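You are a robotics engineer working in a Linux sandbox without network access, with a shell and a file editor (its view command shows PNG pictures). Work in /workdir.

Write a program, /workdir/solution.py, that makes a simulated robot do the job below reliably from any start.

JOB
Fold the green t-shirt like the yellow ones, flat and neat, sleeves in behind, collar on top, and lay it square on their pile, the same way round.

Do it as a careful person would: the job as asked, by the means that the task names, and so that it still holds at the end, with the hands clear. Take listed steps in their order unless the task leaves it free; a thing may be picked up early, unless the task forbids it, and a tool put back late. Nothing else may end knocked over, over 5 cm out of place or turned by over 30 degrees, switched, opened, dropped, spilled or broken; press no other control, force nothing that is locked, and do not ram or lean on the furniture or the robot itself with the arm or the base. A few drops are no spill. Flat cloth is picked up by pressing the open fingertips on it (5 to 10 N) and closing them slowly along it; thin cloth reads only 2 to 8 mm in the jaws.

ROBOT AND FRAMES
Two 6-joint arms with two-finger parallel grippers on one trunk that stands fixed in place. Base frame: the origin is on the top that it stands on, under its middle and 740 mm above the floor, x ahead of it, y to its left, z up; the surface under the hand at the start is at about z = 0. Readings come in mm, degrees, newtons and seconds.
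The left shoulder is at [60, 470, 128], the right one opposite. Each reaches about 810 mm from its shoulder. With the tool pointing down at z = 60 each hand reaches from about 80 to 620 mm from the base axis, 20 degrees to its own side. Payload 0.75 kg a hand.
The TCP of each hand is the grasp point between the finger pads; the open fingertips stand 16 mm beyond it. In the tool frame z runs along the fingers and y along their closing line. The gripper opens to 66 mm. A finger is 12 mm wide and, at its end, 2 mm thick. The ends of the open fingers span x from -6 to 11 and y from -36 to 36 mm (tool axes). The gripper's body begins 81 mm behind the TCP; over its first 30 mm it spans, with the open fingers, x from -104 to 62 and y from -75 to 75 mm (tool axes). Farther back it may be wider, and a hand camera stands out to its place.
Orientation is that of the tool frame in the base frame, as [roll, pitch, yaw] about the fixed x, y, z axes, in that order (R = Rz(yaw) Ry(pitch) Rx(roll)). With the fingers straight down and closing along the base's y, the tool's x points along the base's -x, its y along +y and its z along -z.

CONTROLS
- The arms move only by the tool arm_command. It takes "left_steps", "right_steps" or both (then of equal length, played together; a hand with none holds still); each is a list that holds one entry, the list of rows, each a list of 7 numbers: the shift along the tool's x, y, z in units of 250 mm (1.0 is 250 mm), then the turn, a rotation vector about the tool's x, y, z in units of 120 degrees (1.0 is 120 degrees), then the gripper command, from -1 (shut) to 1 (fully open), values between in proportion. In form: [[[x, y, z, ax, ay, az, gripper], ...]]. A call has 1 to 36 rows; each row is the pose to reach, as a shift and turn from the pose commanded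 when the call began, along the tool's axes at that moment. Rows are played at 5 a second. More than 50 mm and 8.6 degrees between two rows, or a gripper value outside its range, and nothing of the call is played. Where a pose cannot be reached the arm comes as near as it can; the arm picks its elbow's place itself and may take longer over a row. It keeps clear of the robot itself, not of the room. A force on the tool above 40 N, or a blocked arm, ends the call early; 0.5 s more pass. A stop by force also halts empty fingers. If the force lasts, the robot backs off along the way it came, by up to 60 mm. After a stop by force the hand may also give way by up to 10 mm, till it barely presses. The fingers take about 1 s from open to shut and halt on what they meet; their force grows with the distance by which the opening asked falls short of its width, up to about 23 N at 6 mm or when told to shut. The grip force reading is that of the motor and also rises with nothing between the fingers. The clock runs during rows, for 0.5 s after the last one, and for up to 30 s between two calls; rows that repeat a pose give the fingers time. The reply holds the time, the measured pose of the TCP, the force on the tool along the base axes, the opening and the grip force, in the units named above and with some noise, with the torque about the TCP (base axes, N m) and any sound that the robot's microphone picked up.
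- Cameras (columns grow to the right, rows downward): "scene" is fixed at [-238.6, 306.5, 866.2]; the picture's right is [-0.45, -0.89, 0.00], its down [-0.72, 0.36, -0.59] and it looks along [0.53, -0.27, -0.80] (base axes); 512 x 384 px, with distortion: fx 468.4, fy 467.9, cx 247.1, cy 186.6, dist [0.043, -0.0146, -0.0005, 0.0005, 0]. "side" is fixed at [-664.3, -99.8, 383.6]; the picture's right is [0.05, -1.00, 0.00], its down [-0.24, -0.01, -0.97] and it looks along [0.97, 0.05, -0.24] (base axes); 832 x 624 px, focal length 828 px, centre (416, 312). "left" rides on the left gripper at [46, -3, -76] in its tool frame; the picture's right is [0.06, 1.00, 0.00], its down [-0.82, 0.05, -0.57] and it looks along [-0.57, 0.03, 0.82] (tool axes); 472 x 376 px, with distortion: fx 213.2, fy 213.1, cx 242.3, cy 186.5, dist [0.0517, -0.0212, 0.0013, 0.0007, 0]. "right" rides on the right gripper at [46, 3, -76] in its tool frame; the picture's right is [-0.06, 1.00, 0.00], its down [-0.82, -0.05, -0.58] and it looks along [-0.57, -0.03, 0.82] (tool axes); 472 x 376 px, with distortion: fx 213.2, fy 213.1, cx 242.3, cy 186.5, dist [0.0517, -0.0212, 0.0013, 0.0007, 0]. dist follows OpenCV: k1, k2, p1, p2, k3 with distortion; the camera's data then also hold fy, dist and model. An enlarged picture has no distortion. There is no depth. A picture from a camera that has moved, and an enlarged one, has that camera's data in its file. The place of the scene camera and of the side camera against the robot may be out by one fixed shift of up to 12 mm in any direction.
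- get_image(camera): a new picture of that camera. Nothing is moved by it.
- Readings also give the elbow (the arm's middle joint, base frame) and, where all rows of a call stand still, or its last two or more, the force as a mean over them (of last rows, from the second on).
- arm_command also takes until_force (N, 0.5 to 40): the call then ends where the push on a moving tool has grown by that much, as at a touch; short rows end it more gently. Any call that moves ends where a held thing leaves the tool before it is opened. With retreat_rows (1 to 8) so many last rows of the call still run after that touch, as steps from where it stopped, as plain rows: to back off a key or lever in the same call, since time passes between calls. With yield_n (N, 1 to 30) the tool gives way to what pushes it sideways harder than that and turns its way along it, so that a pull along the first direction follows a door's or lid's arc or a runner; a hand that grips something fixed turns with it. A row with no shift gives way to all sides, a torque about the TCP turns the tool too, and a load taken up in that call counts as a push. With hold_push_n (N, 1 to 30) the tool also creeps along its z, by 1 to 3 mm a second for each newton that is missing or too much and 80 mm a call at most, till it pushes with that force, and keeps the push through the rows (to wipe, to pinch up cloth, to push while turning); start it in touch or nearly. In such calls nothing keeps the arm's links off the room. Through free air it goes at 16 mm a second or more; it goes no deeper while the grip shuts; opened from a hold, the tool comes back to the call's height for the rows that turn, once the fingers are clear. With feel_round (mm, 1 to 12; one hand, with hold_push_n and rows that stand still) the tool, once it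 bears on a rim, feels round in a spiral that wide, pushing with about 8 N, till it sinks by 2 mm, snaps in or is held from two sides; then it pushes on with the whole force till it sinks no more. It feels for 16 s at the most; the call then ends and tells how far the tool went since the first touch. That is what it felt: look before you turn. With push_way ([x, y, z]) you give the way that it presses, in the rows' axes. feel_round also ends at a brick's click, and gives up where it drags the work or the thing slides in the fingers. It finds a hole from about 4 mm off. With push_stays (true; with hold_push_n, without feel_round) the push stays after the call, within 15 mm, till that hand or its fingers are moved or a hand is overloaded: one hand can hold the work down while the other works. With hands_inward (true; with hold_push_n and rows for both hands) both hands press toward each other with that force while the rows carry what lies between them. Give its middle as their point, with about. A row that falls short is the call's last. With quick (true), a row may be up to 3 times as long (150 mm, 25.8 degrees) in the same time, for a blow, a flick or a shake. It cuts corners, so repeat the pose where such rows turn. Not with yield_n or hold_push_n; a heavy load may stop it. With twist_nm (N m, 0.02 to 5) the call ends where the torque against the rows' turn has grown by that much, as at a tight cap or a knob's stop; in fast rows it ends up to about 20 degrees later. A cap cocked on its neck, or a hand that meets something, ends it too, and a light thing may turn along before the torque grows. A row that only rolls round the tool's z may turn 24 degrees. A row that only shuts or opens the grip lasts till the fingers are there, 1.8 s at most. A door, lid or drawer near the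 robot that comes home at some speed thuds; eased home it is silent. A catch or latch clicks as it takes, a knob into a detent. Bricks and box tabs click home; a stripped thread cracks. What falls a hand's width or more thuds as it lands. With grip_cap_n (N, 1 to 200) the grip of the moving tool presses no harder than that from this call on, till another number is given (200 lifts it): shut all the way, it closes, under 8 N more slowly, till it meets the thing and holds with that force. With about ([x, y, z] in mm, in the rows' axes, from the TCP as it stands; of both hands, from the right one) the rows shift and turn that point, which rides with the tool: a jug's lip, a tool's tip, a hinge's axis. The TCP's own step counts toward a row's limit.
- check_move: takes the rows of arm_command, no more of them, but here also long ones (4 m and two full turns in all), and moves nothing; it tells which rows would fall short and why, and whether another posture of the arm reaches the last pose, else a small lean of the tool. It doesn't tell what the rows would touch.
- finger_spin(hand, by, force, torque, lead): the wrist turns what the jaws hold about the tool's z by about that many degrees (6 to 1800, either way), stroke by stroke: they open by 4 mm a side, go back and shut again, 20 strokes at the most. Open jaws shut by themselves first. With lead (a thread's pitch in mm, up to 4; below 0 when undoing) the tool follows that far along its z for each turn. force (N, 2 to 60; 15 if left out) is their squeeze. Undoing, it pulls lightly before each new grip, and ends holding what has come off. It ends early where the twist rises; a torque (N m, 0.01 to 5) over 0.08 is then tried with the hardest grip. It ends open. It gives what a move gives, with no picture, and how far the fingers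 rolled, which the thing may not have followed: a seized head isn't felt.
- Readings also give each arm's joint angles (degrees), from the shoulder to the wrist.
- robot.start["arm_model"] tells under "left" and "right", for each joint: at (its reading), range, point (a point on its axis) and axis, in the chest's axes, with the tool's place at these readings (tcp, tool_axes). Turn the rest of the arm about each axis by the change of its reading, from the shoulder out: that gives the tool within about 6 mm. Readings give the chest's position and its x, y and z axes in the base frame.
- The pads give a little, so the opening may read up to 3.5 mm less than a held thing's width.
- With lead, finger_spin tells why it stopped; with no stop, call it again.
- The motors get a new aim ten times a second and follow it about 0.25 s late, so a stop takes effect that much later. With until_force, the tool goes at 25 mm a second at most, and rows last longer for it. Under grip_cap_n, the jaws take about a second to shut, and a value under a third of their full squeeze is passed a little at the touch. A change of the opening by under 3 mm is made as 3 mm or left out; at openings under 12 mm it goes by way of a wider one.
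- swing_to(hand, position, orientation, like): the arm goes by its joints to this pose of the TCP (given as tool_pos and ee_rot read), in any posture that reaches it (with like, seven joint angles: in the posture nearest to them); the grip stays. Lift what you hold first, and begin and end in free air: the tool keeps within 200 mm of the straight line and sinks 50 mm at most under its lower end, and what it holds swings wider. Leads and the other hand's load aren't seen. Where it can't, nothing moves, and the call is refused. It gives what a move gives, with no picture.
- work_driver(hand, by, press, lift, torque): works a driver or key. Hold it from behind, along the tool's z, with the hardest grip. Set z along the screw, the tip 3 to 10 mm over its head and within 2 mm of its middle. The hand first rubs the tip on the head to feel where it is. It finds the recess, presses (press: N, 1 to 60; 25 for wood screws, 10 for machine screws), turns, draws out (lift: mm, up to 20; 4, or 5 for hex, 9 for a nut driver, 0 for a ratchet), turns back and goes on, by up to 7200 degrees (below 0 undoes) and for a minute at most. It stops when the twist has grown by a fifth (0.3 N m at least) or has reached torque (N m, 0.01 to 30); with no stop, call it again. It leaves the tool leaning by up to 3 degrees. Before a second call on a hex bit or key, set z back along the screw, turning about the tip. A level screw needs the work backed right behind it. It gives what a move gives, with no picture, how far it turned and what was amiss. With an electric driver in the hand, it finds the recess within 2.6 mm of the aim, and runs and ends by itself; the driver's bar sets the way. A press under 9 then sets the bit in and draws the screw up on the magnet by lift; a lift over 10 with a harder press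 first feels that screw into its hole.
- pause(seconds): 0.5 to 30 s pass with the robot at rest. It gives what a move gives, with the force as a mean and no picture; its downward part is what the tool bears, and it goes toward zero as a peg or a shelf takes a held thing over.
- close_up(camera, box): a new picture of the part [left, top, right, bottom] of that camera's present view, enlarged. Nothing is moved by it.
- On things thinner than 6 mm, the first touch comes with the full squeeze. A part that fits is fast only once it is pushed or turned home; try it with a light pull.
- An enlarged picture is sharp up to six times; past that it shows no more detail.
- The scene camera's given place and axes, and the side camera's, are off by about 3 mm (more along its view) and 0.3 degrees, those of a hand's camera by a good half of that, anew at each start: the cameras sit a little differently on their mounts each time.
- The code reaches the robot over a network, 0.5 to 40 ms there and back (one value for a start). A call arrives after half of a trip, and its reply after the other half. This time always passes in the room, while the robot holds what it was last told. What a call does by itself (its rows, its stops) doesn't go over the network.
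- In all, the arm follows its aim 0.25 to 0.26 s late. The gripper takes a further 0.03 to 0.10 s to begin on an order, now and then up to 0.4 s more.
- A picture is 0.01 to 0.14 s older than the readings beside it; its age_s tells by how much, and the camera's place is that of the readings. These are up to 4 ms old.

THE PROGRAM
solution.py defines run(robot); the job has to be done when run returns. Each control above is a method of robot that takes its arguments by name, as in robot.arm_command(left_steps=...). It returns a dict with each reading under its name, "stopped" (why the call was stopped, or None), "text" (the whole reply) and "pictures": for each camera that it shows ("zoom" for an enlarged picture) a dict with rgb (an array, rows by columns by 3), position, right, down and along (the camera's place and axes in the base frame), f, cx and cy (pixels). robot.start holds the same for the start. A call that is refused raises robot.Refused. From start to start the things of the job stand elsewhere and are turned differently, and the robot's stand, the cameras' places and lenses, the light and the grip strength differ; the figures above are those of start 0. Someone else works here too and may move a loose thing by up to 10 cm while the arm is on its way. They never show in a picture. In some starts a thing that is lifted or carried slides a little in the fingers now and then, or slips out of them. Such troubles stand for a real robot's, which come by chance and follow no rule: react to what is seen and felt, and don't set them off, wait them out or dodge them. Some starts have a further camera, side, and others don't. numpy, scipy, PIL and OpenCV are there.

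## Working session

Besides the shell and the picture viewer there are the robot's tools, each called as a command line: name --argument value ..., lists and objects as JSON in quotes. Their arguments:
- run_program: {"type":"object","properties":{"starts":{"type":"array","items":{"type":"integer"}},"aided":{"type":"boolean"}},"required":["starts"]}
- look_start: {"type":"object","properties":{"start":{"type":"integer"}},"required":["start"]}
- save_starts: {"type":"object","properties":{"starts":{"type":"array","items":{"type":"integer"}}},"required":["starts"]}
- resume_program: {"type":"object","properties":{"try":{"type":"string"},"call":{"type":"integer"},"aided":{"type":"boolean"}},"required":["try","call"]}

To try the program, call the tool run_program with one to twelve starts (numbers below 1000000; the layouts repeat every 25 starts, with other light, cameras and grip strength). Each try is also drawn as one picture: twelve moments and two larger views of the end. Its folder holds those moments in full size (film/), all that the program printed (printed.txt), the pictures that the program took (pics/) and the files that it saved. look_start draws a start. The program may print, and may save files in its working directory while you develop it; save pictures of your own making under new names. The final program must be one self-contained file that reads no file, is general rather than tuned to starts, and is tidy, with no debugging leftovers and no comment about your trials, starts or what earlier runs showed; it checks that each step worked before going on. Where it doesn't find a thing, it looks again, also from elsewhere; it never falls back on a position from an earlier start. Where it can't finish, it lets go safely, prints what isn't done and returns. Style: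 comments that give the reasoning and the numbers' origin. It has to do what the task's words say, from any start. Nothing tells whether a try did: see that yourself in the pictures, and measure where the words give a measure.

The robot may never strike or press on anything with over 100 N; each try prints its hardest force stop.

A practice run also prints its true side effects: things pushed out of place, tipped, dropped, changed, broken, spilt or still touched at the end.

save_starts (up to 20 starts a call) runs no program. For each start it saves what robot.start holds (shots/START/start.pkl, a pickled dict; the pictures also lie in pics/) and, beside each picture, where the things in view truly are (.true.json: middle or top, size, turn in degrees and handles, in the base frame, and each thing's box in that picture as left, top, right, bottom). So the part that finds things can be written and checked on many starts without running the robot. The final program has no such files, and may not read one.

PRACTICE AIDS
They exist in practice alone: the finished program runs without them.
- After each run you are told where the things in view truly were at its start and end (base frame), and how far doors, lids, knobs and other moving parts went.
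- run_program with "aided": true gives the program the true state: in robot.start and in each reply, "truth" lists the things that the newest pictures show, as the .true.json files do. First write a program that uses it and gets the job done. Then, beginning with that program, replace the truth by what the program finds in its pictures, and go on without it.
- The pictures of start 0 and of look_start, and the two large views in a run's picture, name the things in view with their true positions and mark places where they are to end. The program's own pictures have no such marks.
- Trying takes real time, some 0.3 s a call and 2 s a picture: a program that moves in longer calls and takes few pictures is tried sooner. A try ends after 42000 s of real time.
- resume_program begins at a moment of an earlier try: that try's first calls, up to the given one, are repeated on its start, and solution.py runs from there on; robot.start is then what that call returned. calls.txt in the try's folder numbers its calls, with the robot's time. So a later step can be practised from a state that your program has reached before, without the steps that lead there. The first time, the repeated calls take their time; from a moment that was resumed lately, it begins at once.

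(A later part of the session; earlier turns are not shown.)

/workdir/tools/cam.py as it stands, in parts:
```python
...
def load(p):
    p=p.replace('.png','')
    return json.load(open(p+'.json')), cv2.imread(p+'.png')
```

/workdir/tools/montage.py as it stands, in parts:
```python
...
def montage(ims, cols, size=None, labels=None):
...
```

run_program --starts '[0,1,2,5,8,19]'

```text
start 0: the program ran to its end; ended at 34 s after 62 calls; force stops 0; side effects: none; picture: runs/005_start0/film.png
truly, at the start (base frame, mm): green t-shirt middle [41.0, 243.0, 22.0], its own corners (two of the hem, then the upper outer ends) [[71.0, 196.0, 3.0], [35.0, 246.0, 2.0], [98.0, 284.0, 1.0], [-67.0, 184.0, 2.0]], the middle of its top edge [0.0, 284.0, 2.0], 22% lying open; shallow washing basket middle [400.0, 520.0, 35.0], turned -90.0 degrees; folded yellow t-shirt middle [108.0, -197.0, 31.0], turned -91.0 degrees; folded yellow t-shirt middle [106.0, -195.0, 10.0], turned -94.0 degrees
truly, at the end (base frame, mm): green t-shirt middle [41.0, 243.0, 22.0], its own corners (two of the hem, then the upper outer ends) [[71.0, 196.0, 3.0], [35.0, 246.0, 2.0], [98.0, 284.0, 1.0], [-67.0, 184.0, 2.0]], the middle of its top edge [0.0, 284.0, 2.0], 22% lying open; folded yellow t-shirt middle [108.0, -197.0, 31.0], turned -91.0 degrees; folded yellow t-shirt middle [106.0, -195.0, 10.0], turned -94.0 degrees; shallow washing basket middle [400.0, 520.0, 35.0], turned -90.0 degrees
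8.6, 16.6]
left_ee_rot: [179.7, 0.3, 96.7]
left_ft_force: [-0.4, -0.1, 11.1]
left_mean force: [-0.77, 0.59, 3.75]
left_ft_torque: [0.16, -0.12, 0.1]
left_gripper_width: 65.3
left_grip_force: 0.0
left_joint angles: [43.2, 35.5, 0.0, 78.4, 0.0, 65.7, -40.1]
left_elbow: [221.9, 318.1, 338.0]
right_tool_pos: [421.5, -201.8, 17.7]
right_ee_rot: [-179.4, 0.0, -102.9]
right_ft_force: [-1.8, -2.8, 14.1]
right_mean force: [-1.03, -1.14, 4.69]
right_ft_torque: [-0.13, 0.71, 0.15]
right_gripper_width: 66.0
right_grip_force: 0.1
right_joint angles: [36.8, 27.0, 0.0, 93.1, -0.6, 59.5, -40.1]
right_elbow: [212.0, -357.0, 368.0]
left joints allow a turn about the tool's z of: [130.0, -210.0]
right joints allow a turn about the tool's z of: [210.0, -130.0]
chest position: [-0.1, -0.1, 128.0]
chest axes: [[1.0, 0.0, 0.0003], [0.0, 1.0, 0.0], [-0.0003, 0.0, 1.0]]
t=33.4 real 5.7 None []
    left cmd [420. 130.  24.] at [430.8, 130.6, 15.8] [178.4, 0.9, 97.0] F [7.8, -3.8, 11.1] w 0.0 18.5 [42.7, 35.6, 0.0, 78.4, -0.7, 64.3, -40.0]
    right cmd [ 420. -200.   24.] at [416.7, -201.7, 16.5] [-179.9, -0.4, -102.8] F [-6.1, -2.0, 11.9] w 0.0 18.0 [37.1, 26.9, 0.0, 93.6, -0.4, 59.8, -39.9]
time: 33.4
left_tool_pos: [430.8, 130.6, 15.8]
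left_ee_rot: [178.4, 0.9, 97.0]
left_ft_force: [7.8, -3.8, 11.1]
left_mean force: [5.58, -1.0, 7.73]
left_ft_torque: [0.2, 0.0, -0.01]
left_gripper_width: 0.0
left_grip_force: 18.5
left_joint angles: [42.7, 35.6, 0.0, 78.4, -0.7, 64.3, -40.0]
left_elbow: [224.0, 319.0, 337.1]
right_tool_pos: [416.7, -201.7, 16.5]
right_ee_rot: [-179.9, -0.4, -102.8]
right_ft_force: [-6.1, -2.0, 11.9]
right_mean force: [-6.93, -3.87, 8.0]
right_ft_torque: [-0.16, 0.25, 0.04]
right_gripper_width: 0.0
right_grip_force: 18.0
right_joint angles: [37.1, 26.9, 0.0, 93.6, -0.4, 59.8, -39.9]
right_elbow: [211.0, -356.1, 368.9]
left joints allow a turn about the tool's z of: [130.0, -210.0]
right joints allow a turn about the tool's z of: [210.0, -130.0]
chest position: [-0.1, -0.1, 128.0]
chest axes: [[1.0, 0.0, 0.0003], [0.0, 1.0, 0.0], [-0.0003, 0.0, 1.0]]
pic left real 1.2 None
pic right real 0.7 None
every row is in reach
t=34.5 real 2.1 None []
    left cmd [420. 130.  74.] at [418.9, 134.9, 33.1] [-178.5, -1.8, 96.8] F [-0.8, 0.6, -3.6] w 0.0 18.3 [43.1, 34.7, 0.0, 76.5, -0.1, 71.2, -40.2]
    right cmd [ 420. -200.   74.] at [413.7, -204.8, 44.1] [179.0, -2.0, -103.1] F [-0.2, -1.2, -4.1] w 0.0 17.9 [37.1, 24.9, 0.0, 91.1, -0.6, 66.3, -39.6]
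wall 1798524524.7398295

start 1: the program ran to its end; ended at 33 s after 62 calls; force stops 0; side effects: none; picture: runs/005_start1/film.png
truly, at the start (base frame, mm): green t-shirt middle [191.0, 145.0, 22.0], its own corners (two of the hem, then the upper outer ends) [[216.0, 95.0, 3.0], [185.0, 149.0, 2.0], [252.0, 180.0, 1.0], [78.0, 97.0, 2.0]], the middle of its top edge [155.0, 190.0, 2.0], 22% lying open; shallow washing basket middle [500.0, 470.0, 35.0], turned -90.0 degrees; folded yellow t-shirt middle [128.0, -239.0, 31.0], turned -63.0 degrees
truly, at the end (base frame, mm): green t-shirt middle [191.0, 145.0, 22.0], its own corners (two of the hem, then the upper outer ends) [[216.0, 95.0, 3.0], [185.0, 149.0, 2.0], [252.0, 180.0, 1.0], [78.0, 97.0, 2.0]], the middle of its top edge [155.0, 190.0, 2.0], 22% lying open; folded yellow t-shirt middle [128.0, -239.0, 31.0], turned -63.0 degrees; folded yellow t-shirt middle [125.0, -240.0, 10.0], turned -65.0 degrees; shallow washing basket middle [500.0, 470.0, 35.0], turned -90.0 degrees
129.7, 16.4]
left_ee_rot: [179.5, 0.0, 96.9]
left_ft_force: [-1.3, 2.1, 10.7]
left_mean force: [-1.58, 1.53, 3.63]
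left_ft_torque: [0.23, -0.07, 0.15]
left_gripper_width: 65.2
left_grip_force: 0.0
left_joint angles: [43.4, 35.3, 0.0, 78.8, -0.5, 65.7, -39.6]
left_elbow: [221.0, 318.0, 339.2]
right_tool_pos: [421.0, -201.1, 19.2]
right_ee_rot: [-179.7, -0.3, -102.5]
right_ft_force: [-5.8, -3.4, 14.9]
right_mean force: [-5.08, -3.03, 6.5]
right_ft_torque: [-0.15, 0.71, 0.24]
right_gripper_width: 66.0
right_grip_force: 0.1
right_joint angles: [36.9, 27.2, 0.0, 92.6, -0.6, 60.3, -40.3]
right_elbow: [212.2, -355.9, 368.0]
left joints allow a turn about the tool's z of: [130.0, -210.0]
right joints allow a turn about the tool's z of: [210.0, -130.0]
chest position: [0.0, -0.1, 127.8]
chest axes: [[1.0, 0.0, 0.0003], [0.0, 1.0, 0.0], [-0.0003, 0.0, 1.0]]
t=31.6 real 6.2 None []
    left cmd [420. 130.  24.] at [429.0, 130.2, 15.9] [178.5, 0.9, 96.5] F [6.4, -3.0, 10.0] w 0.0 25.8 [42.9, 35.3, 0.0, 78.8, -0.7, 64.2, -40.4]
    right cmd [ 420. -200.   24.] at [420.2, -198.8, 16.7] [-179.7, -0.2, -102.7] F [-5.2, -0.7, 9.7] w 0.0 25.5 [37.2, 27.4, 0.0, 92.6, -0.5, 59.9, -40.0]
time: 31.6
left_tool_pos: [429.0, 130.2, 15.9]
left_ee_rot: [178.5, 0.9, 96.5]
left_ft_force: [6.4, -3.0, 10.0]
left_mean force: [5.56, -1.18, 8.03]
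left_ft_torque: [0.13, -0.02, -0.06]
left_gripper_width: 0.0
left_grip_force: 25.8
left_joint angles: [42.9, 35.3, 0.0, 78.8, -0.7, 64.2, -40.4]
left_elbow: [222.9, 318.9, 338.1]
right_tool_pos: [420.2, -198.8, 16.7]
right_ee_rot: [-179.7, -0.2, -102.7]
right_ft_force: [-5.2, -0.7, 9.7]
right_mean force: [-6.13, -1.9, 8.32]
right_ft_torque: [0.0, 0.11, 0.05]
right_gripper_width: 0.0
right_grip_force: 25.5
right_joint angles: [37.2, 27.4, 0.0, 92.6, -0.5, 59.9, -40.0]
right_elbow: [212.0, -354.9, 366.9]
left joints allow a turn about the tool's z of: [130.0, -210.0]
right joints allow a turn about the tool's z of: [210.0, -130.0]
chest position: [0.0, -0.1, 127.8]
chest axes: [[1.0, 0.0, 0.0003], [0.0, 1.0, 0.0], [-0.0003, 0.0, 1.0]]
pic left real 1.3 None
pic right real 0.6 None
every row is in reach
t=32.5 real 2.1 None []
    left cmd [420. 130.  74.] at [417.9, 134.7, 34.6] [-178.6, -1.9, 96.5] F [-0.9, 1.5, -2.7] w 0.0 25.0 [43.2, 34.4, 0.0, 76.6, -0.2, 71.4, -40.3]
    right cmd [ 420. -200.   74.] at [417.6, -203.4, 45.1] [179.0, -2.0, -102.9] F [-0.7, -0.5, -4.7] w 0.0 25.8 [37.0, 25.5, 0.0, 89.9, -0.6, 66.8, -39.9]
wall 1798524526.826959

start 2: the program ran to its end; ended at 32 s after 62 calls; force stops 0; side effects: none; picture: runs/005_start2/film.png
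truly, at the start (base frame, mm): green t-shirt middle [202.0, 30.0, 22.0], its own corners (two of the hem, then the upper outer ends) [[226.0, -20.0, 3.0], [196.0, 34.0, 2.0], [264.0, 63.0, 1.0], [88.0, -16.0, 2.0]], the middle of its top edge [167.0, 75.0, 2.0], 22% lying open; folded yellow t-shirt middle [184.0, -238.0, 31.0], turned -99.0 degrees; folded yellow t-shirt middle [182.0, -240.0, 10.0], turned -102.0 degrees; shallow washing basket middle [500.0, 370.0, 35.0], turned -90.0 degrees
truly, at the end (base frame, mm): green t-shirt middle [202.0, 30.0, 22.0], its own corners (two of the hem, then the upper outer ends) [[226.0, -20.0, 3.0], [196.0, 34.0, 2.0], [264.0, 63.0, 1.0], [88.0, -16.0, 2.0]], the middle of its top edge [167.0, 75.0, 2.0], 22% lying open; folded yellow t-shirt middle [184.0, -238.0, 31.0], turned -99.0 degrees; folded yellow t-shirt middle [182.0, -240.0, 10.0], turned -102.0 degrees; shallow washing basket middle [500.0, 370.0, 35.0], turned -90.0 degrees
t_tool_pos: [421.9, 129.4, 15.3]
left_ee_rot: [179.6, 0.0, 96.8]
left_ft_force: [0.6, 0.1, 7.9]
left_mean force: [-1.41, 1.65, 1.91]
left_ft_torque: [0.24, 0.01, 0.1]
left_gripper_width: 65.7
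left_grip_force: 0.0
left_joint angles: [43.4, 35.4, 0.0, 78.8, -0.4, 65.6, -39.7]
left_elbow: [222.2, 316.9, 338.0]
right_tool_pos: [420.8, -196.9, 17.5]
right_ee_rot: [179.9, 1.2, -102.9]
right_ft_force: [0.2, 1.3, 7.3]
right_mean force: [-1.24, -0.99, 1.4]
right_ft_torque: [-0.18, 0.38, 0.06]
right_gripper_width: 65.9
right_grip_force: 0.1
right_joint angles: [36.8, 27.2, 0.0, 92.9, 0.9, 59.1, -40.8]
right_elbow: [212.0, -356.1, 368.0]
left joints allow a turn about the tool's z of: [130.0, -210.0]
right joints allow a turn about the tool's z of: [210.0, -130.0]
chest position: [-0.0, -0.0, 128.1]
chest axes: [[1.0, 0.0, 0.0002], [0.0, 1.0, 0.0], [-0.0002, 0.0, 1.0]]
t=31.3 real 5.8 None []
    left cmd [420. 130.  24.] at [424.1, 129.3, 15.0] [179.3, 0.5, 96.7] F [1.3, -0.3, 7.5] w 0.0 25.0 [43.2, 35.4, 0.0, 78.9, -0.3, 64.9, -40.0]
    right cmd [ 420. -200.   24.] at [419.3, -197.2, 16.9] [179.8, 1.0, -103.1] F [0.0, 0.0, 1.8] w 0.0 26.0 [36.9, 27.1, 0.0, 93.1, 0.9, 59.1, -40.6]
time: 31.3
left_tool_pos: [424.1, 129.3, 15.0]
left_ee_rot: [179.3, 0.5, 96.7]
left_ft_force: [1.3, -0.3, 7.5]
left_mean force: [2.58, -0.68, 7.41]
left_ft_torque: [0.09, 0.13, 0.0]
left_gripper_width: 0.0
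left_grip_force: 25.0
left_joint angles: [43.2, 35.4, 0.0, 78.9, -0.3, 64.9, -40.0]
left_elbow: [222.0, 318.0, 338.0]
right_tool_pos: [419.3, -197.2, 16.9]
right_ee_rot: [179.8, 1.0, -103.1]
right_ft_force: [0.0, 0.0, 1.8]
right_mean force: [-3.15, -1.52, 3.18]
right_ft_torque: [-0.11, 0.16, 0.01]
right_gripper_width: 0.0
right_grip_force: 26.0
right_joint angles: [36.9, 27.1, 0.0, 93.1, 0.9, 59.1, -40.6]
right_elbow: [212.0, -356.1, 368.0]
left joints allow a turn about the tool's z of: [130.0, -210.0]
right joints allow a turn about the tool's z of: [210.0, -130.0]
chest position: [-0.0, -0.0, 128.1]
chest axes: [[1.0, 0.0, 0.0001], [0.0, 1.0, 0.0], [-0.0001, 0.0, 1.0]]
pic left real 0.8 None
pic right real 0.6 None
every row is in reach
t=32.3 real 2.2 None []
    left cmd [420. 130.  74.] at [417.5, 133.3, 39.4] [-178.8, -1.8, 96.6] F [-0.1, 0.5, -2.3] w 0.0 25.4 [43.4, 34.1, 0.0, 76.2, -0.3, 71.9, -39.9]
    right cmd [ 420. -200.   74.] at [415.9, -199.9, 46.5] [178.3, -0.7, -103.0] F [-0.6, -0.6, -5.0] w 0.0 25.9 [36.8, 25.2, 0.0, 90.2, 0.9, 66.4, -40.6]
wall 1798524519.6153884

start 5: the program ran to its end; ended at 33 s after 62 calls; force stops 0; side effects: none; picture: runs/005_start5/film.png
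truly, at the start (base frame, mm): green t-shirt middle [165.0, 165.0, 22.0], its own corners (two of the hem, then the upper outer ends) [[184.0, 112.0, 3.0], [160.0, 169.0, 2.0], [230.0, 191.0, 1.0], [47.0, 132.0, 2.0]], the middle of its top edge [135.0, 214.0, 2.0], 22% lying open; shallow washing basket middle [450.0, 420.0, 35.0], turned -90.0 degrees; folded yellow t-shirt middle [78.0, -233.0, 31.0], turned -68.0 degrees; folded yellow t-shirt middle [75.0, -231.0, 10.0], turned -70.0 degrees
truly, at the end (base frame, mm): green t-shirt middle [165.0, 165.0, 22.0], its own corners (two of the hem, then the upper outer ends) [[184.0, 112.0, 3.0], [160.0, 169.0, 2.0], [230.0, 191.0, 1.0], [47.0, 132.0, 2.0]], the middle of its top edge [135.0, 214.0, 2.0], 22% lying open; shallow washing basket middle [450.0, 420.0, 35.0], turned -90.0 degrees; folded yellow t-shirt middle [78.0, -233.0, 31.0], turned -68.0 degrees; folded yellow t-shirt middle [75.0, -231.0, 10.0], turned -70.0 degrees
3, 16.8]
left_ee_rot: [179.7, 0.2, 96.6]
left_ft_force: [1.5, -1.0, 16.4]
left_mean force: [-0.88, 1.75, 4.56]
left_ft_torque: [0.28, 0.73, -0.08]
left_gripper_width: 66.1
left_grip_force: 0.0
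left_joint angles: [43.3, 35.2, 0.0, 78.8, -0.2, 65.6, -40.0]
left_elbow: [221.2, 318.1, 339.1]
right_tool_pos: [421.3, -201.8, 16.4]
right_ee_rot: [-179.4, -0.2, -103.5]
right_ft_force: [-1.6, -0.3, 16.8]
right_mean force: [-0.08, -0.07, 6.32]
right_ft_torque: [-0.26, -0.25, -0.12]
right_gripper_width: 65.0
right_grip_force: 0.1
right_joint angles: [36.9, 27.2, 0.0, 93.1, -0.7, 59.4, -39.4]
right_elbow: [211.9, -356.1, 367.9]
left joints allow a turn about the tool's z of: [130.0, -210.0]
right joints allow a turn about the tool's z of: [210.0, -130.0]
chest position: [0.0, 0.1, 128.0]
chest axes: [[1.0, 0.0, 0.0005], [0.0, 1.0, -0.0001], [-0.0005, 0.0001, 1.0]]
t=32.0 real 6.6 None []
    left cmd [420. 130.  24.] at [415.2, 127.5, 16.2] [-179.4, -0.2, 96.5] F [-7.0, 3.2, 6.2] w 0.0 23.7 [43.8, 35.2, 0.0, 79.0, 0.3, 66.4, -39.8]
    right cmd [ 420. -200.   24.] at [422.8, -202.2, 16.6] [-179.2, 0.1, -102.9] F [-2.4, -4.2, 8.2] w 0.0 23.6 [36.7, 27.2, 0.0, 93.2, -0.6, 59.1, -40.2]
time: 32.0
left_tool_pos: [415.2, 127.5, 16.2]
left_ee_rot: [-179.4, -0.2, 96.5]
left_ft_force: [-7.0, 3.2, 6.2]
left_mean force: [-7.8, 4.11, 7.93]
left_ft_torque: [0.11, 0.16, 0.08]
left_gripper_width: 0.0
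left_grip_force: 23.7
left_joint angles: [43.8, 35.2, 0.0, 79.0, 0.3, 66.4, -39.8]
left_elbow: [220.1, 317.0, 338.9]
right_tool_pos: [422.8, -202.2, 16.6]
right_ee_rot: [-179.2, 0.1, -102.9]
right_ft_force: [-2.4, -4.2, 8.2]
right_mean force: [-2.44, -2.03, 8.09]
right_ft_torque: [0.09, -0.09, 0.0]
right_gripper_width: 0.0
right_grip_force: 23.6
right_joint angles: [36.7, 27.2, 0.0, 93.2, -0.6, 59.1, -40.2]
right_elbow: [212.1, -357.1, 368.0]
left joints allow a turn about the tool's z of: [130.0, -210.0]
right joints allow a turn about the tool's z of: [210.0, -130.0]
chest position: [0.0, 0.1, 128.0]
chest axes: [[1.0, 0.0, 0.0002], [0.0, 1.0, 0.0], [-0.0002, 0.0, 1.0]]
pic left real 1.2 None
pic right real 0.7 None
every row is in reach
t=32.9 real 2.3 None []
    left cmd [420. 130.  74.] at [416.5, 131.7, 43.4] [-178.6, -1.8, 96.6] F [0.9, -0.2, -3.6] w 0.0 23.0 [43.5, 34.0, 0.0, 75.6, -0.1, 72.7, -39.9]
    right cmd [ 420. -200.   74.] at [417.9, -205.9, 42.1] [178.9, -2.2, -102.9] F [0.9, 0.6, -4.2] w 0.0 24.1 [36.7, 25.6, 0.0, 90.3, -0.6, 66.5, -40.2]
wall 1798524521.4188893

start 8: the program ran to its end; ended at 33 s after 62 calls; force stops 0; side effects: none; picture: runs/005_start8/film.png
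truly, at the start (base frame, mm): green t-shirt middle [147.0, 140.0, 22.0], its own corners (two of the hem, then the upper outer ends) [[150.0, 84.0, 3.0], [143.0, 146.0, 2.0], [217.0, 147.0, 1.0], [24.0, 141.0, 2.0]], the middle of its top edge [131.0, 195.0, 2.0], 22% lying open; shallow washing basket middle [500.0, 470.0, 35.0], turned -90.0 degrees; folded yellow t-shirt middle [144.0, -177.0, 31.0], turned -99.0 degrees; folded yellow t-shirt middle [143.0, -179.0, 10.0], turned -102.0 degrees
truly, at the end (base frame, mm): green t-shirt middle [147.0, 140.0, 22.0], its own corners (two of the hem, then the upper outer ends) [[150.0, 84.0, 3.0], [143.0, 146.0, 2.0], [217.0, 147.0, 1.0], [24.0, 141.0, 2.0]], the middle of its top edge [131.0, 195.0, 2.0], 22% lying open; folded yellow t-shirt middle [144.0, -177.0, 31.0], turned -99.0 degrees; folded yellow t-shirt middle [143.0, -179.0, 10.0], turned -102.0 degrees; shallow washing basket middle [500.0, 470.0, 35.0], turned -90.0 degrees
30.6, 15.8]
left_ee_rot: [179.7, -0.1, 96.8]
left_ft_force: [-0.3, -0.3, 9.3]
left_mean force: [-0.93, 0.94, 2.66]
left_ft_torque: [0.24, -0.06, 0.1]
left_gripper_width: 65.5
left_grip_force: 0.1
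left_joint angles: [43.3, 35.4, 0.0, 78.7, -0.4, 65.8, -39.8]
left_elbow: [222.1, 318.1, 337.9]
right_tool_pos: [421.5, -200.5, 15.9]
right_ee_rot: [-179.3, -0.3, -103.0]
right_ft_force: [-1.3, -1.3, 12.8]
right_mean force: [-1.64, -0.77, 3.11]
right_ft_torque: [-0.2, 0.66, 0.07]
right_gripper_width: 66.0
right_grip_force: 0.0
right_joint angles: [37.0, 27.4, 0.0, 92.9, -0.8, 59.5, -39.6]
right_elbow: [212.0, -354.9, 367.1]
left joints allow a turn about the tool's z of: [130.0, -210.0]
right joints allow a turn about the tool's z of: [210.0, -130.0]
chest position: [-0.0, -0.1, 128.0]
chest axes: [[1.0, 0.0, 0.0003], [0.0, 1.0, 0.0], [-0.0003, 0.0, 1.0]]
t=31.9 real 7.9 None []
    left cmd [420. 130.  24.] at [426.6, 131.1, 15.3] [178.9, 0.3, 96.8] F [0.4, 2.0, 7.8] w 0.0 21.2 [43.0, 35.4, 0.0, 78.7, -0.7, 64.9, -39.9]
    right cmd [ 420. -200.   24.] at [418.3, -199.6, 15.6] [-179.7, -0.4, -103.0] F [-4.0, 0.2, 10.3] w 0.0 21.8 [37.3, 27.3, 0.0, 93.1, -0.6, 59.7, -39.5]
time: 31.9
left_tool_pos: [426.6, 131.1, 15.3]
left_ee_rot: [178.9, 0.3, 96.8]
left_ft_force: [0.4, 2.0, 7.8]
left_mean force: [2.1, 0.33, 7.87]
left_ft_torque: [-0.05, -0.1, -0.02]
left_gripper_width: 0.0
left_grip_force: 21.2
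left_joint angles: [43.0, 35.4, 0.0, 78.7, -0.7, 64.9, -39.9]
left_elbow: [222.9, 318.0, 338.2]
right_tool_pos: [418.3, -199.6, 15.6]
right_ee_rot: [-179.7, -0.4, -103.0]
right_ft_force: [-4.0, 0.2, 10.3]
right_mean force: [-4.07, -0.57, 8.6]
right_ft_torque: [-0.23, 0.35, -0.07]
right_gripper_width: 0.0
right_grip_force: 21.8
right_joint angles: [37.3, 27.3, 0.0, 93.1, -0.6, 59.7, -39.5]
right_elbow: [212.0, -354.9, 367.1]
left joints allow a turn about the tool's z of: [130.0, -210.0]
right joints allow a turn about the tool's z of: [210.0, -130.0]
chest position: [-0.0, -0.1, 128.0]
chest axes: [[1.0, 0.0, 0.0002], [0.0, 1.0, 0.0], [-0.0002, 0.0, 1.0]]
pic left real 1.2 None
pic right real 0.7 None
every row is in reach
t=32.9 real 2.5 None []
    left cmd [420. 130.  74.] at [418.3, 135.3, 36.1] [-178.7, -2.3, 96.8] F [-0.8, -0.5, -3.3] w 0.0 21.5 [43.2, 34.4, 0.0, 76.3, -0.5, 71.9, -39.8]
    right cmd [ 420. -200.   74.] at [416.8, -203.2, 44.4] [179.2, -2.0, -103.1] F [-0.7, -1.0, -4.6] w 0.0 21.6 [37.1, 25.3, 0.0, 90.3, -0.8, 66.4, -39.5]
wall 1798524520.7847443

start 19: the program ran to its end; ended at 34 s after 62 calls; force stops 0; side effects: none; picture: runs/005_start19/film.png
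truly, at the start (base frame, mm): green t-shirt middle [215.0, 237.0, 22.0], its own corners (two of the hem, then the upper outer ends) [[239.0, 187.0, 3.0], [209.0, 241.0, 2.0], [277.0, 271.0, 1.0], [101.0, 191.0, 2.0]], the middle of its top edge [179.0, 282.0, 2.0], 22% lying open; shallow washing basket middle [500.0, 520.0, 35.0], turned -90.0 degrees; folded yellow t-shirt middle [217.0, -245.0, 31.0], turned -87.0 degrees; folded yellow t-shirt middle [217.0, -241.0, 10.0], turned -90.0 degrees
truly, at the end (base frame, mm): green t-shirt middle [215.0, 237.0, 22.0], its own corners (two of the hem, then the upper outer ends) [[239.0, 187.0, 3.0], [209.0, 241.0, 2.0], [277.0, 271.0, 1.0], [101.0, 191.0, 2.0]], the middle of its top edge [179.0, 282.0, 2.0], 22% lying open; folded yellow t-shirt middle [217.0, -245.0, 31.0], turned -87.0 degrees; folded yellow t-shirt middle [217.0, -241.0, 10.0], turned -90.0 degrees; shallow washing basket middle [500.0, 520.0, 35.0], turned -90.0 degrees
2.6, 130.8, 15.4]
left_ee_rot: [179.3, -0.3, 96.7]
left_ft_force: [1.7, -2.8, 13.6]
left_mean force: [0.68, -0.27, 3.94]
left_ft_torque: [0.25, -0.2, 0.1]
left_gripper_width: 65.3
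left_grip_force: 0.1
left_joint angles: [43.4, 35.3, 0.0, 78.9, -0.8, 65.6, -39.7]
left_elbow: [221.2, 317.1, 338.0]
right_tool_pos: [423.3, -200.3, 16.0]
right_ee_rot: [-179.2, 0.0, -103.2]
right_ft_force: [-1.8, -0.8, 9.1]
right_mean force: [-1.82, -1.27, 2.41]
right_ft_torque: [-0.21, -0.03, -0.06]
right_gripper_width: 65.5
right_grip_force: 0.1
right_joint angles: [36.9, 27.5, 0.0, 92.7, -0.8, 59.3, -39.6]
right_elbow: [213.0, -354.9, 366.9]
left joints allow a turn about the tool's z of: [130.0, -210.0]
right joints allow a turn about the tool's z of: [210.0, -130.0]
chest position: [-0.1, -0.1, 128.0]
chest axes: [[1.0, 0.0, 0.0003], [0.0, 1.0, 0.0], [-0.0003, 0.0, 1.0]]
t=33.4 real 7.2 None []
    left cmd [420. 130.  24.] at [428.9, 132.5, 14.7] [178.3, 0.5, 96.9] F [6.6, -2.7, 8.8] w 0.0 19.6 [42.8, 35.3, 0.0, 79.2, -1.1, 64.1, -39.9]
    right cmd [ 420. -200.   24.] at [431.5, -202.6, 15.0] [-178.0, 0.7, -103.4] F [6.9, 0.1, 10.2] w 0.0 20.7 [36.2, 27.7, 0.0, 92.6, -1.3, 57.9, -39.7]
time: 33.4
left_tool_pos: [428.9, 132.5, 14.7]
left_ee_rot: [178.3, 0.5, 96.9]
left_ft_force: [6.6, -2.7, 8.8]
left_mean force: [5.32, -1.41, 6.9]
left_ft_torque: [0.1, -0.09, -0.03]
left_gripper_width: 0.0
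left_grip_force: 19.6
left_joint angles: [42.8, 35.3, 0.0, 79.2, -1.1, 64.1, -39.9]
left_elbow: [223.2, 318.9, 339.0]
right_tool_pos: [431.5, -202.6, 15.0]
right_ee_rot: [-178.0, 0.7, -103.4]
right_ft_force: [6.9, 0.1, 10.2]
right_mean force: [4.35, -0.86, 7.85]
right_ft_torque: [-0.04, -0.12, 0.0]
right_gripper_width: 0.0
right_grip_force: 20.7
right_joint angles: [36.2, 27.7, 0.0, 92.6, -1.3, 57.9, -39.7]
right_elbow: [215.1, -356.0, 366.0]
left joints allow a turn about the tool's z of: [130.0, -210.0]
right joints allow a turn about the tool's z of: [210.0, -130.0]
chest position: [-0.1, -0.1, 128.0]
chest axes: [[1.0, 0.0, 0.0003], [0.0, 1.0, 0.0], [-0.0003, 0.0, 1.0]]
pic left real 1.4 None
pic right real 0.7 None
every row is in reach
t=34.5 real 2.1 None []
    left cmd [420. 130.  74.] at [416.9, 136.2, 34.2] [-178.7, -2.1, 96.8] F [-0.6, 1.6, -3.8] w 0.0 19.0 [43.2, 34.2, 0.0, 77.2, -0.4, 71.1, -39.9]
    right cmd [ 420. -200.   74.] at [418.5, -204.3, 38.0] [179.0, -1.9, -103.2] F [1.7, 0.3, -3.5] w 0.0 20.9 [36.8, 26.1, 0.0, 90.5, -0.5, 65.7, -39.8]
wall 1798524531.0334466
```

```bash
cd /workdir; grep wall runs/*/printed.txt
```

```text
runs/005_start0/printed.txt:wall 1798524411.4784281
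runs/005_start0/printed.txt:wall 1798524524.7398295
runs/005_start1/printed.txt:wall 1798524417.271345
runs/005_start1/printed.txt:wall 1798524526.826959
runs/005_start19/printed.txt:wall 1798524413.6648965
runs/005_start19/printed.txt:wall 1798524531.0334466
runs/005_start2/printed.txt:wall 1798524412.2429817
runs/005_start2/printed.txt:wall 1798524519.6153884
runs/005_start5/printed.txt:wall 1798524410.4800985
runs/005_start5/printed.txt:wall 1798524521.4188893
runs/005_start8/printed.txt:wall 1798524411.2196085
runs/005_start8/printed.txt:wall 1798524520.7847443
```

```bash
cd /workdir; for s in 0 2 19; do grep -E "^    (left|right) cmd|^t=" runs/005_start$s/printed.txt | cut -c1-125 | tail -27 | head -18; echo; done;  grep -E "^    (left|right) cmd" runs/005_start0/printed.txt | cut -c1-100 | head -22
python3 - <<'E'
import sys,pickle; sys.path.insert(0,'tools')
from cam import *; from montage import montage
log=pickle.load(open('runs/005_start8/log.pkl','rb'))
ims=[p['rgb'][...,::-1] for c,p,_ in log if c in('left','right')]
cv2.imwrite('view/a.png',montage(ims[:24],6,(320,255),range(24)))
E
```

```text
t=24.4 real 2.5 None []
    left cmd [420. 130.  30.] at [418.9, 132.4, 32.5] [-179.7, -0.4, 96.6] F [-6.5, 5.7, 0.2] w 66.0 0.0 [43.3, 33.8, 0.0, 78
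    right cmd [ 420. -200.   30.] at [425.0, -199.3, 30.9] [-179.3, -0.1, -102.9] F [2.1, 1.0, 2.2] w 66.0 0.0 [36.8, 26.5, 0
t=25.4 real 3.0 None []
    left cmd [420. 130.  18.] at [422.0, 129.8, 23.9] [179.7, 0.3, 96.6] F [0.9, -2.2, 2.7] w 66.0 0.1 [43.3, 34.6, 0.0, 78.4
    right cmd [ 420. -200.   18.] at [423.9, -200.7, 21.4] [-179.2, 0.1, -102.9] F [0.6, 0.8, 3.8] w 66.0 0.1 [36.8, 27.0, 0.
t=26.3 real 2.3 None []
    left cmd [420. 130.  12.] at [422.3, 129.8, 16.9] [179.9, 0.1, 96.6] F [-3.6, 3.0, 4.9] w 66.0 0.1 [43.2, 35.4, 0.0, 78.5
    right cmd [ 420. -200.   12.] at [424.4, -200.1, 17.9] [-179.2, 0.1, -102.9] F [2.2, 0.9, 12.2] w 66.0 0.1 [36.8, 27.5, 0
t=27.2 real 2.2 None []
    left cmd [420. 130.   6.] at [422.7, 129.2, 16.4] [179.7, 0.3, 97.2] F [-1.7, 0.2, 17.9] w 64.7 0.1 [43.2, 35.4, 0.0, 78.
    right cmd [ 420. -200.    6.] at [424.4, -200.1, 17.8] [-179.1, 0.2, -102.7] F [-1.3, -0.8, 22.1] w 66.0 0.1 [36.8, 27.4,
t=28.2 real 2.7 None []
    left cmd [420. 130.   0.] at [422.8, 129.2, 16.1] [179.4, 0.6, 97.3] F [-4.0, 3.3, 21.9] w 64.4 0.1 [43.2, 35.2, 0.0, 79.
    right cmd [ 420. -200.    0.] at [424.3, -200.0, 17.9] [-178.8, 0.6, -102.5] F [-3.3, -3.0, 30.2] w 66.0 0.0 [36.8, 27.1,
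t=29.1 real 1.9 None []
    left cmd [420. 130.  24.] at [419.8, 131.4, 19.5] [-179.6, -0.5, 96.7] F [-5.4, 5.6, -0.7] w 66.0 0.1 [43.3, 35.1, 0.0, 7
    right cmd [ 420. -200.   24.] at [419.2, -204.0, 18.4] [180.0, -0.8, -103.1] F [-0.3, 0.1, -0.6] w 66.0 0.1 [36.8, 27.0, 

t=22.7 real 2.8 None []
    left cmd [420. 130.  30.] at [418.0, 132.8, 31.7] [-179.9, -0.5, 96.8] F [-4.9, 6.4, 0.7] w 65.9 0.0 [43.4, 33.6, 0.0, 78
    right cmd [ 420. -200.   30.] at [421.0, -196.0, 39.0] [-179.9, 1.1, -102.7] F [1.7, 1.2, 2.9] w 65.9 0.0 [36.9, 25.3, 0.
t=23.7 real 1.9 None []
    left cmd [420. 130.  18.] at [421.7, 129.6, 22.6] [179.6, 0.2, 96.8] F [0.9, -0.8, 3.3] w 65.9 0.0 [43.4, 34.7, 0.0, 78.5
    right cmd [ 420. -200.   18.] at [421.6, -196.7, 26.8] [-179.9, 1.2, -102.9] F [1.8, 1.4, 2.9] w 65.9 0.0 [36.8, 26.4, 0.
t=24.6 real 2.0 None []
    left cmd [420. 130.  12.] at [422.0, 129.2, 16.6] [179.6, 0.2, 96.8] F [0.8, -1.1, 2.3] w 65.9 0.1 [43.4, 35.2, 0.0, 78.8
    right cmd [ 420. -200.   12.] at [421.7, -196.5, 19.7] [-179.9, 1.2, -102.9] F [1.1, 2.3, 3.0] w 65.9 0.0 [36.8, 27.1, 0.
t=25.5 real 2.2 None []
    left cmd [420. 130.   6.] at [422.3, 129.1, 15.2] [179.5, 0.3, 97.2] F [-1.3, 0.9, 13.1] w 65.5 0.0 [43.4, 35.3, 0.0, 79.
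    right cmd [ 420. -200.    6.] at [421.7, -196.5, 17.6] [-179.9, 1.2, -102.9] F [-0.1, -0.4, 13.0] w 65.9 0.1 [36.8, 27.2,
t=26.5 real 2.2 None []
    left cmd [420. 130.   0.] at [422.6, 128.9, 15.1] [179.3, 0.4, 97.6] F [-2.6, 1.6, 19.4] w 64.9 0.0 [43.3, 35.3, 0.0, 79.
    right cmd [ 420. -200.    0.] at [421.6, -196.4, 17.5] [-179.9, 1.3, -102.6] F [-2.2, -2.2, 23.7] w 65.9 0.2 [36.8, 27.2,
t=27.3 real 1.8 None []
    left cmd [420. 130.  24.] at [418.5, 132.4, 16.3] [-179.6, -1.0, 96.8] F [-4.0, 3.9, -1.0] w 65.9 0.0 [43.4, 35.3, 0.0, 7
    right cmd [ 420. -200.   24.] at [416.4, -200.0, 17.7] [178.9, 0.0, -102.9] F [-2.6, -2.3, -2.2] w 65.9 0.0 [36.8, 27.2, 

t=24.2 real 3.4 None []
    left cmd [420. 130.  30.] at [419.0, 134.4, 30.3] [-179.9, -0.8, 96.4] F [-6.9, 7.4, 1.5] w 66.0 0.1 [43.3, 33.9, 0.0, 78
    right cmd [ 420. -200.   30.] at [422.8, -199.8, 35.2] [-179.3, 0.0, -103.0] F [0.1, 0.9, 3.0] w 66.0 0.0 [36.9, 25.8, 0.
t=25.2 real 1.8 None []
    left cmd [420. 130.  18.] at [422.3, 131.2, 20.7] [179.7, -0.3, 96.4] F [-1.6, 0.7, 2.4] w 66.0 0.0 [43.3, 35.0, 0.0, 78.
    right cmd [ 420. -200.   18.] at [422.7, -200.8, 23.7] [-179.2, 0.0, -103.0] F [0.6, 1.0, 2.5] w 66.0 0.1 [36.8, 26.7, 0.
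t=26.1 real 2.2 None []
    left cmd [420. 130.  12.] at [423.6, 129.8, 16.9] [179.5, 0.0, 96.4] F [1.7, -1.8, 2.8] w 66.0 0.1 [43.3, 35.4, 0.0, 78.5
    right cmd [ 420. -200.   12.] at [422.9, -200.8, 18.0] [-179.2, 0.1, -103.0] F [0.5, 1.6, 2.4] w 66.0 0.1 [36.8, 27.2, 0.
t=27.1 real 2.3 None []
    left cmd [420. 130.   6.] at [424.1, 129.7, 15.2] [179.3, 0.0, 96.8] F [0.0, 0.5, 13.3] w 65.1 0.0 [43.3, 35.5, 0.0, 78.6
    right cmd [ 420. -200.    6.] at [423.3, -200.9, 15.6] [-179.1, 0.2, -103.3] F [-1.7, -1.0, 13.5] w 65.3 0.1 [36.8, 27.4,
t=28.0 real 2.3 None []
    left cmd [420. 130.   0.] at [424.3, 129.6, 14.9] [179.0, 0.2, 97.2] F [-2.3, 0.5, 19.5] w 64.6 0.1 [43.3, 35.4, 0.0, 78.
    right cmd [ 420. -200.    0.] at [423.7, -200.8, 15.3] [-178.9, 0.3, -103.8] F [-7.2, -5.5, 24.8] w 64.3 0.1 [36.8, 27.4,
t=28.9 real 2.5 None []
    left cmd [420. 130.  24.] at [419.8, 133.2, 16.1] [-179.9, -1.1, 96.4] F [-0.5, 1.1, -1.8] w 66.0 0.0 [43.4, 35.3, 0.0, 7
    right cmd [ 420. -200.   24.] at [419.6, -202.9, 17.6] [-180.0, -0.9, -103.2] F [-3.8, -3.1, -1.9] w 66.0 0.1 [36.9, 27.3

    left cmd [330. 200. 320.] at [328.6, 200.3, 320.6] [179.9, -5.0, 135.3] F [-5.8, 6.6, -7.9] w 66
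    right cmd [ 330. -200.  320.] at [328.2, -200.6, 321.5] [-179.4, -5.0, -135.7] F [-5.8, -5.6, -6
    left cmd [420. 170. 300.] at [417.5, 169.0, 301.3] [-180.0, 0.0, 139.9] F [-10.6, 7.3, -8.1] w 6
    right cmd [ 420. -170.  300.] at [418.6, -170.4, 302.8] [-179.4, -0.2, -140.1] F [-9.1, -7.6, -7
    left cmd [330. 170. 300.] at [336.9, 168.8, 290.3] [-179.0, -1.2, 87.7] F [7.5, -6.9, 5.8] w 66.
    right cmd [ 330. -170.  300.] at [334.8, -166.9, 290.4] [179.3, -1.7, -87.8] F [7.9, 7.9, 5.8] w
    left cmd [330. 170. 300.] at [332.6, 167.5, 291.1] [178.7, -1.1, 176.9] F [-1.9, 2.6, -5.0] w 66
    right cmd [ 330. -170.  300.] at [333.0, -165.8, 288.9] [-178.4, -0.5, -176.7] F [3.5, 4.5, 2.1]
    left cmd [250. 200. 300.] at [255.8, 194.1, 290.9] [179.8, -15.8, 125.6] F [4.7, -6.8, 3.7] w 66
    right cmd [ 250. -200.  300.] at [253.7, -193.6, 291.4] [-179.2, -15.9, -125.8] F [5.3, 8.1, 4.3
    left cmd [380. 150. 200.] at [375.2, 153.1, 200.7] [179.9, -0.8, 134.7] F [-6.4, 6.6, -2.9] w 66
    right cmd [ 380. -150.  200.] at [379.8, -149.5, 202.7] [-179.2, -0.8, -134.7] F [-7.4, -6.3, -2
    left cmd [350.   0. 200.] at [352.0, 2.1, 203.1] [179.9, 9.6, 122.1] F [-7.2, 11.5, -6.1] w 66.0
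    right cmd [ 350. -400.  200.] at [354.3, -398.9, 198.1] [-179.8, -0.7, -166.5] F [6.4, 2.2, 0.9]
    left cmd [350. -80. 150.] at [352.3, -79.4, 141.4] [160.4, 21.4, 74.6] F [3.6, -7.4, 2.0] w 66.0
    right cmd [ 450. -400.  150.] at [444.5, -400.0, 151.9] [179.9, -0.2, -130.0] F [-6.9, -1.3, -1.
    left cmd [300. 350. 300.] at [301.9, 345.9, 291.2] [-179.5, 0.0, 103.4] F [5.2, -2.7, 2.5] w 66.
    right cmd [ 350. -100.  200.] at [348.1, -103.7, 200.5] [-179.6, 9.5, -127.9] F [-5.0, -7.0, -3.
    left cmd [250. 330. 300.] at [253.8, 328.6, 299.0] [-179.5, -0.2, 93.9] F [5.1, -2.5, 3.1] w 66.
    right cmd [350.  50. 150.] at [353.5, 45.3, 145.5] [-159.6, 21.1, -75.5] F [-4.3, -8.9, -2.2] w 
    left cmd [400. 150. 100.] at [395.8, 154.1, 100.9] [-179.7, -0.4, 96.6] F [-5.1, 5.6, -1.0] w 66
    right cmd [ 400. -150.  100.] at [404.1, -149.5, 84.8] [179.8, -1.4, -96.8] F [6.2, 6.7, -1.0] w
```

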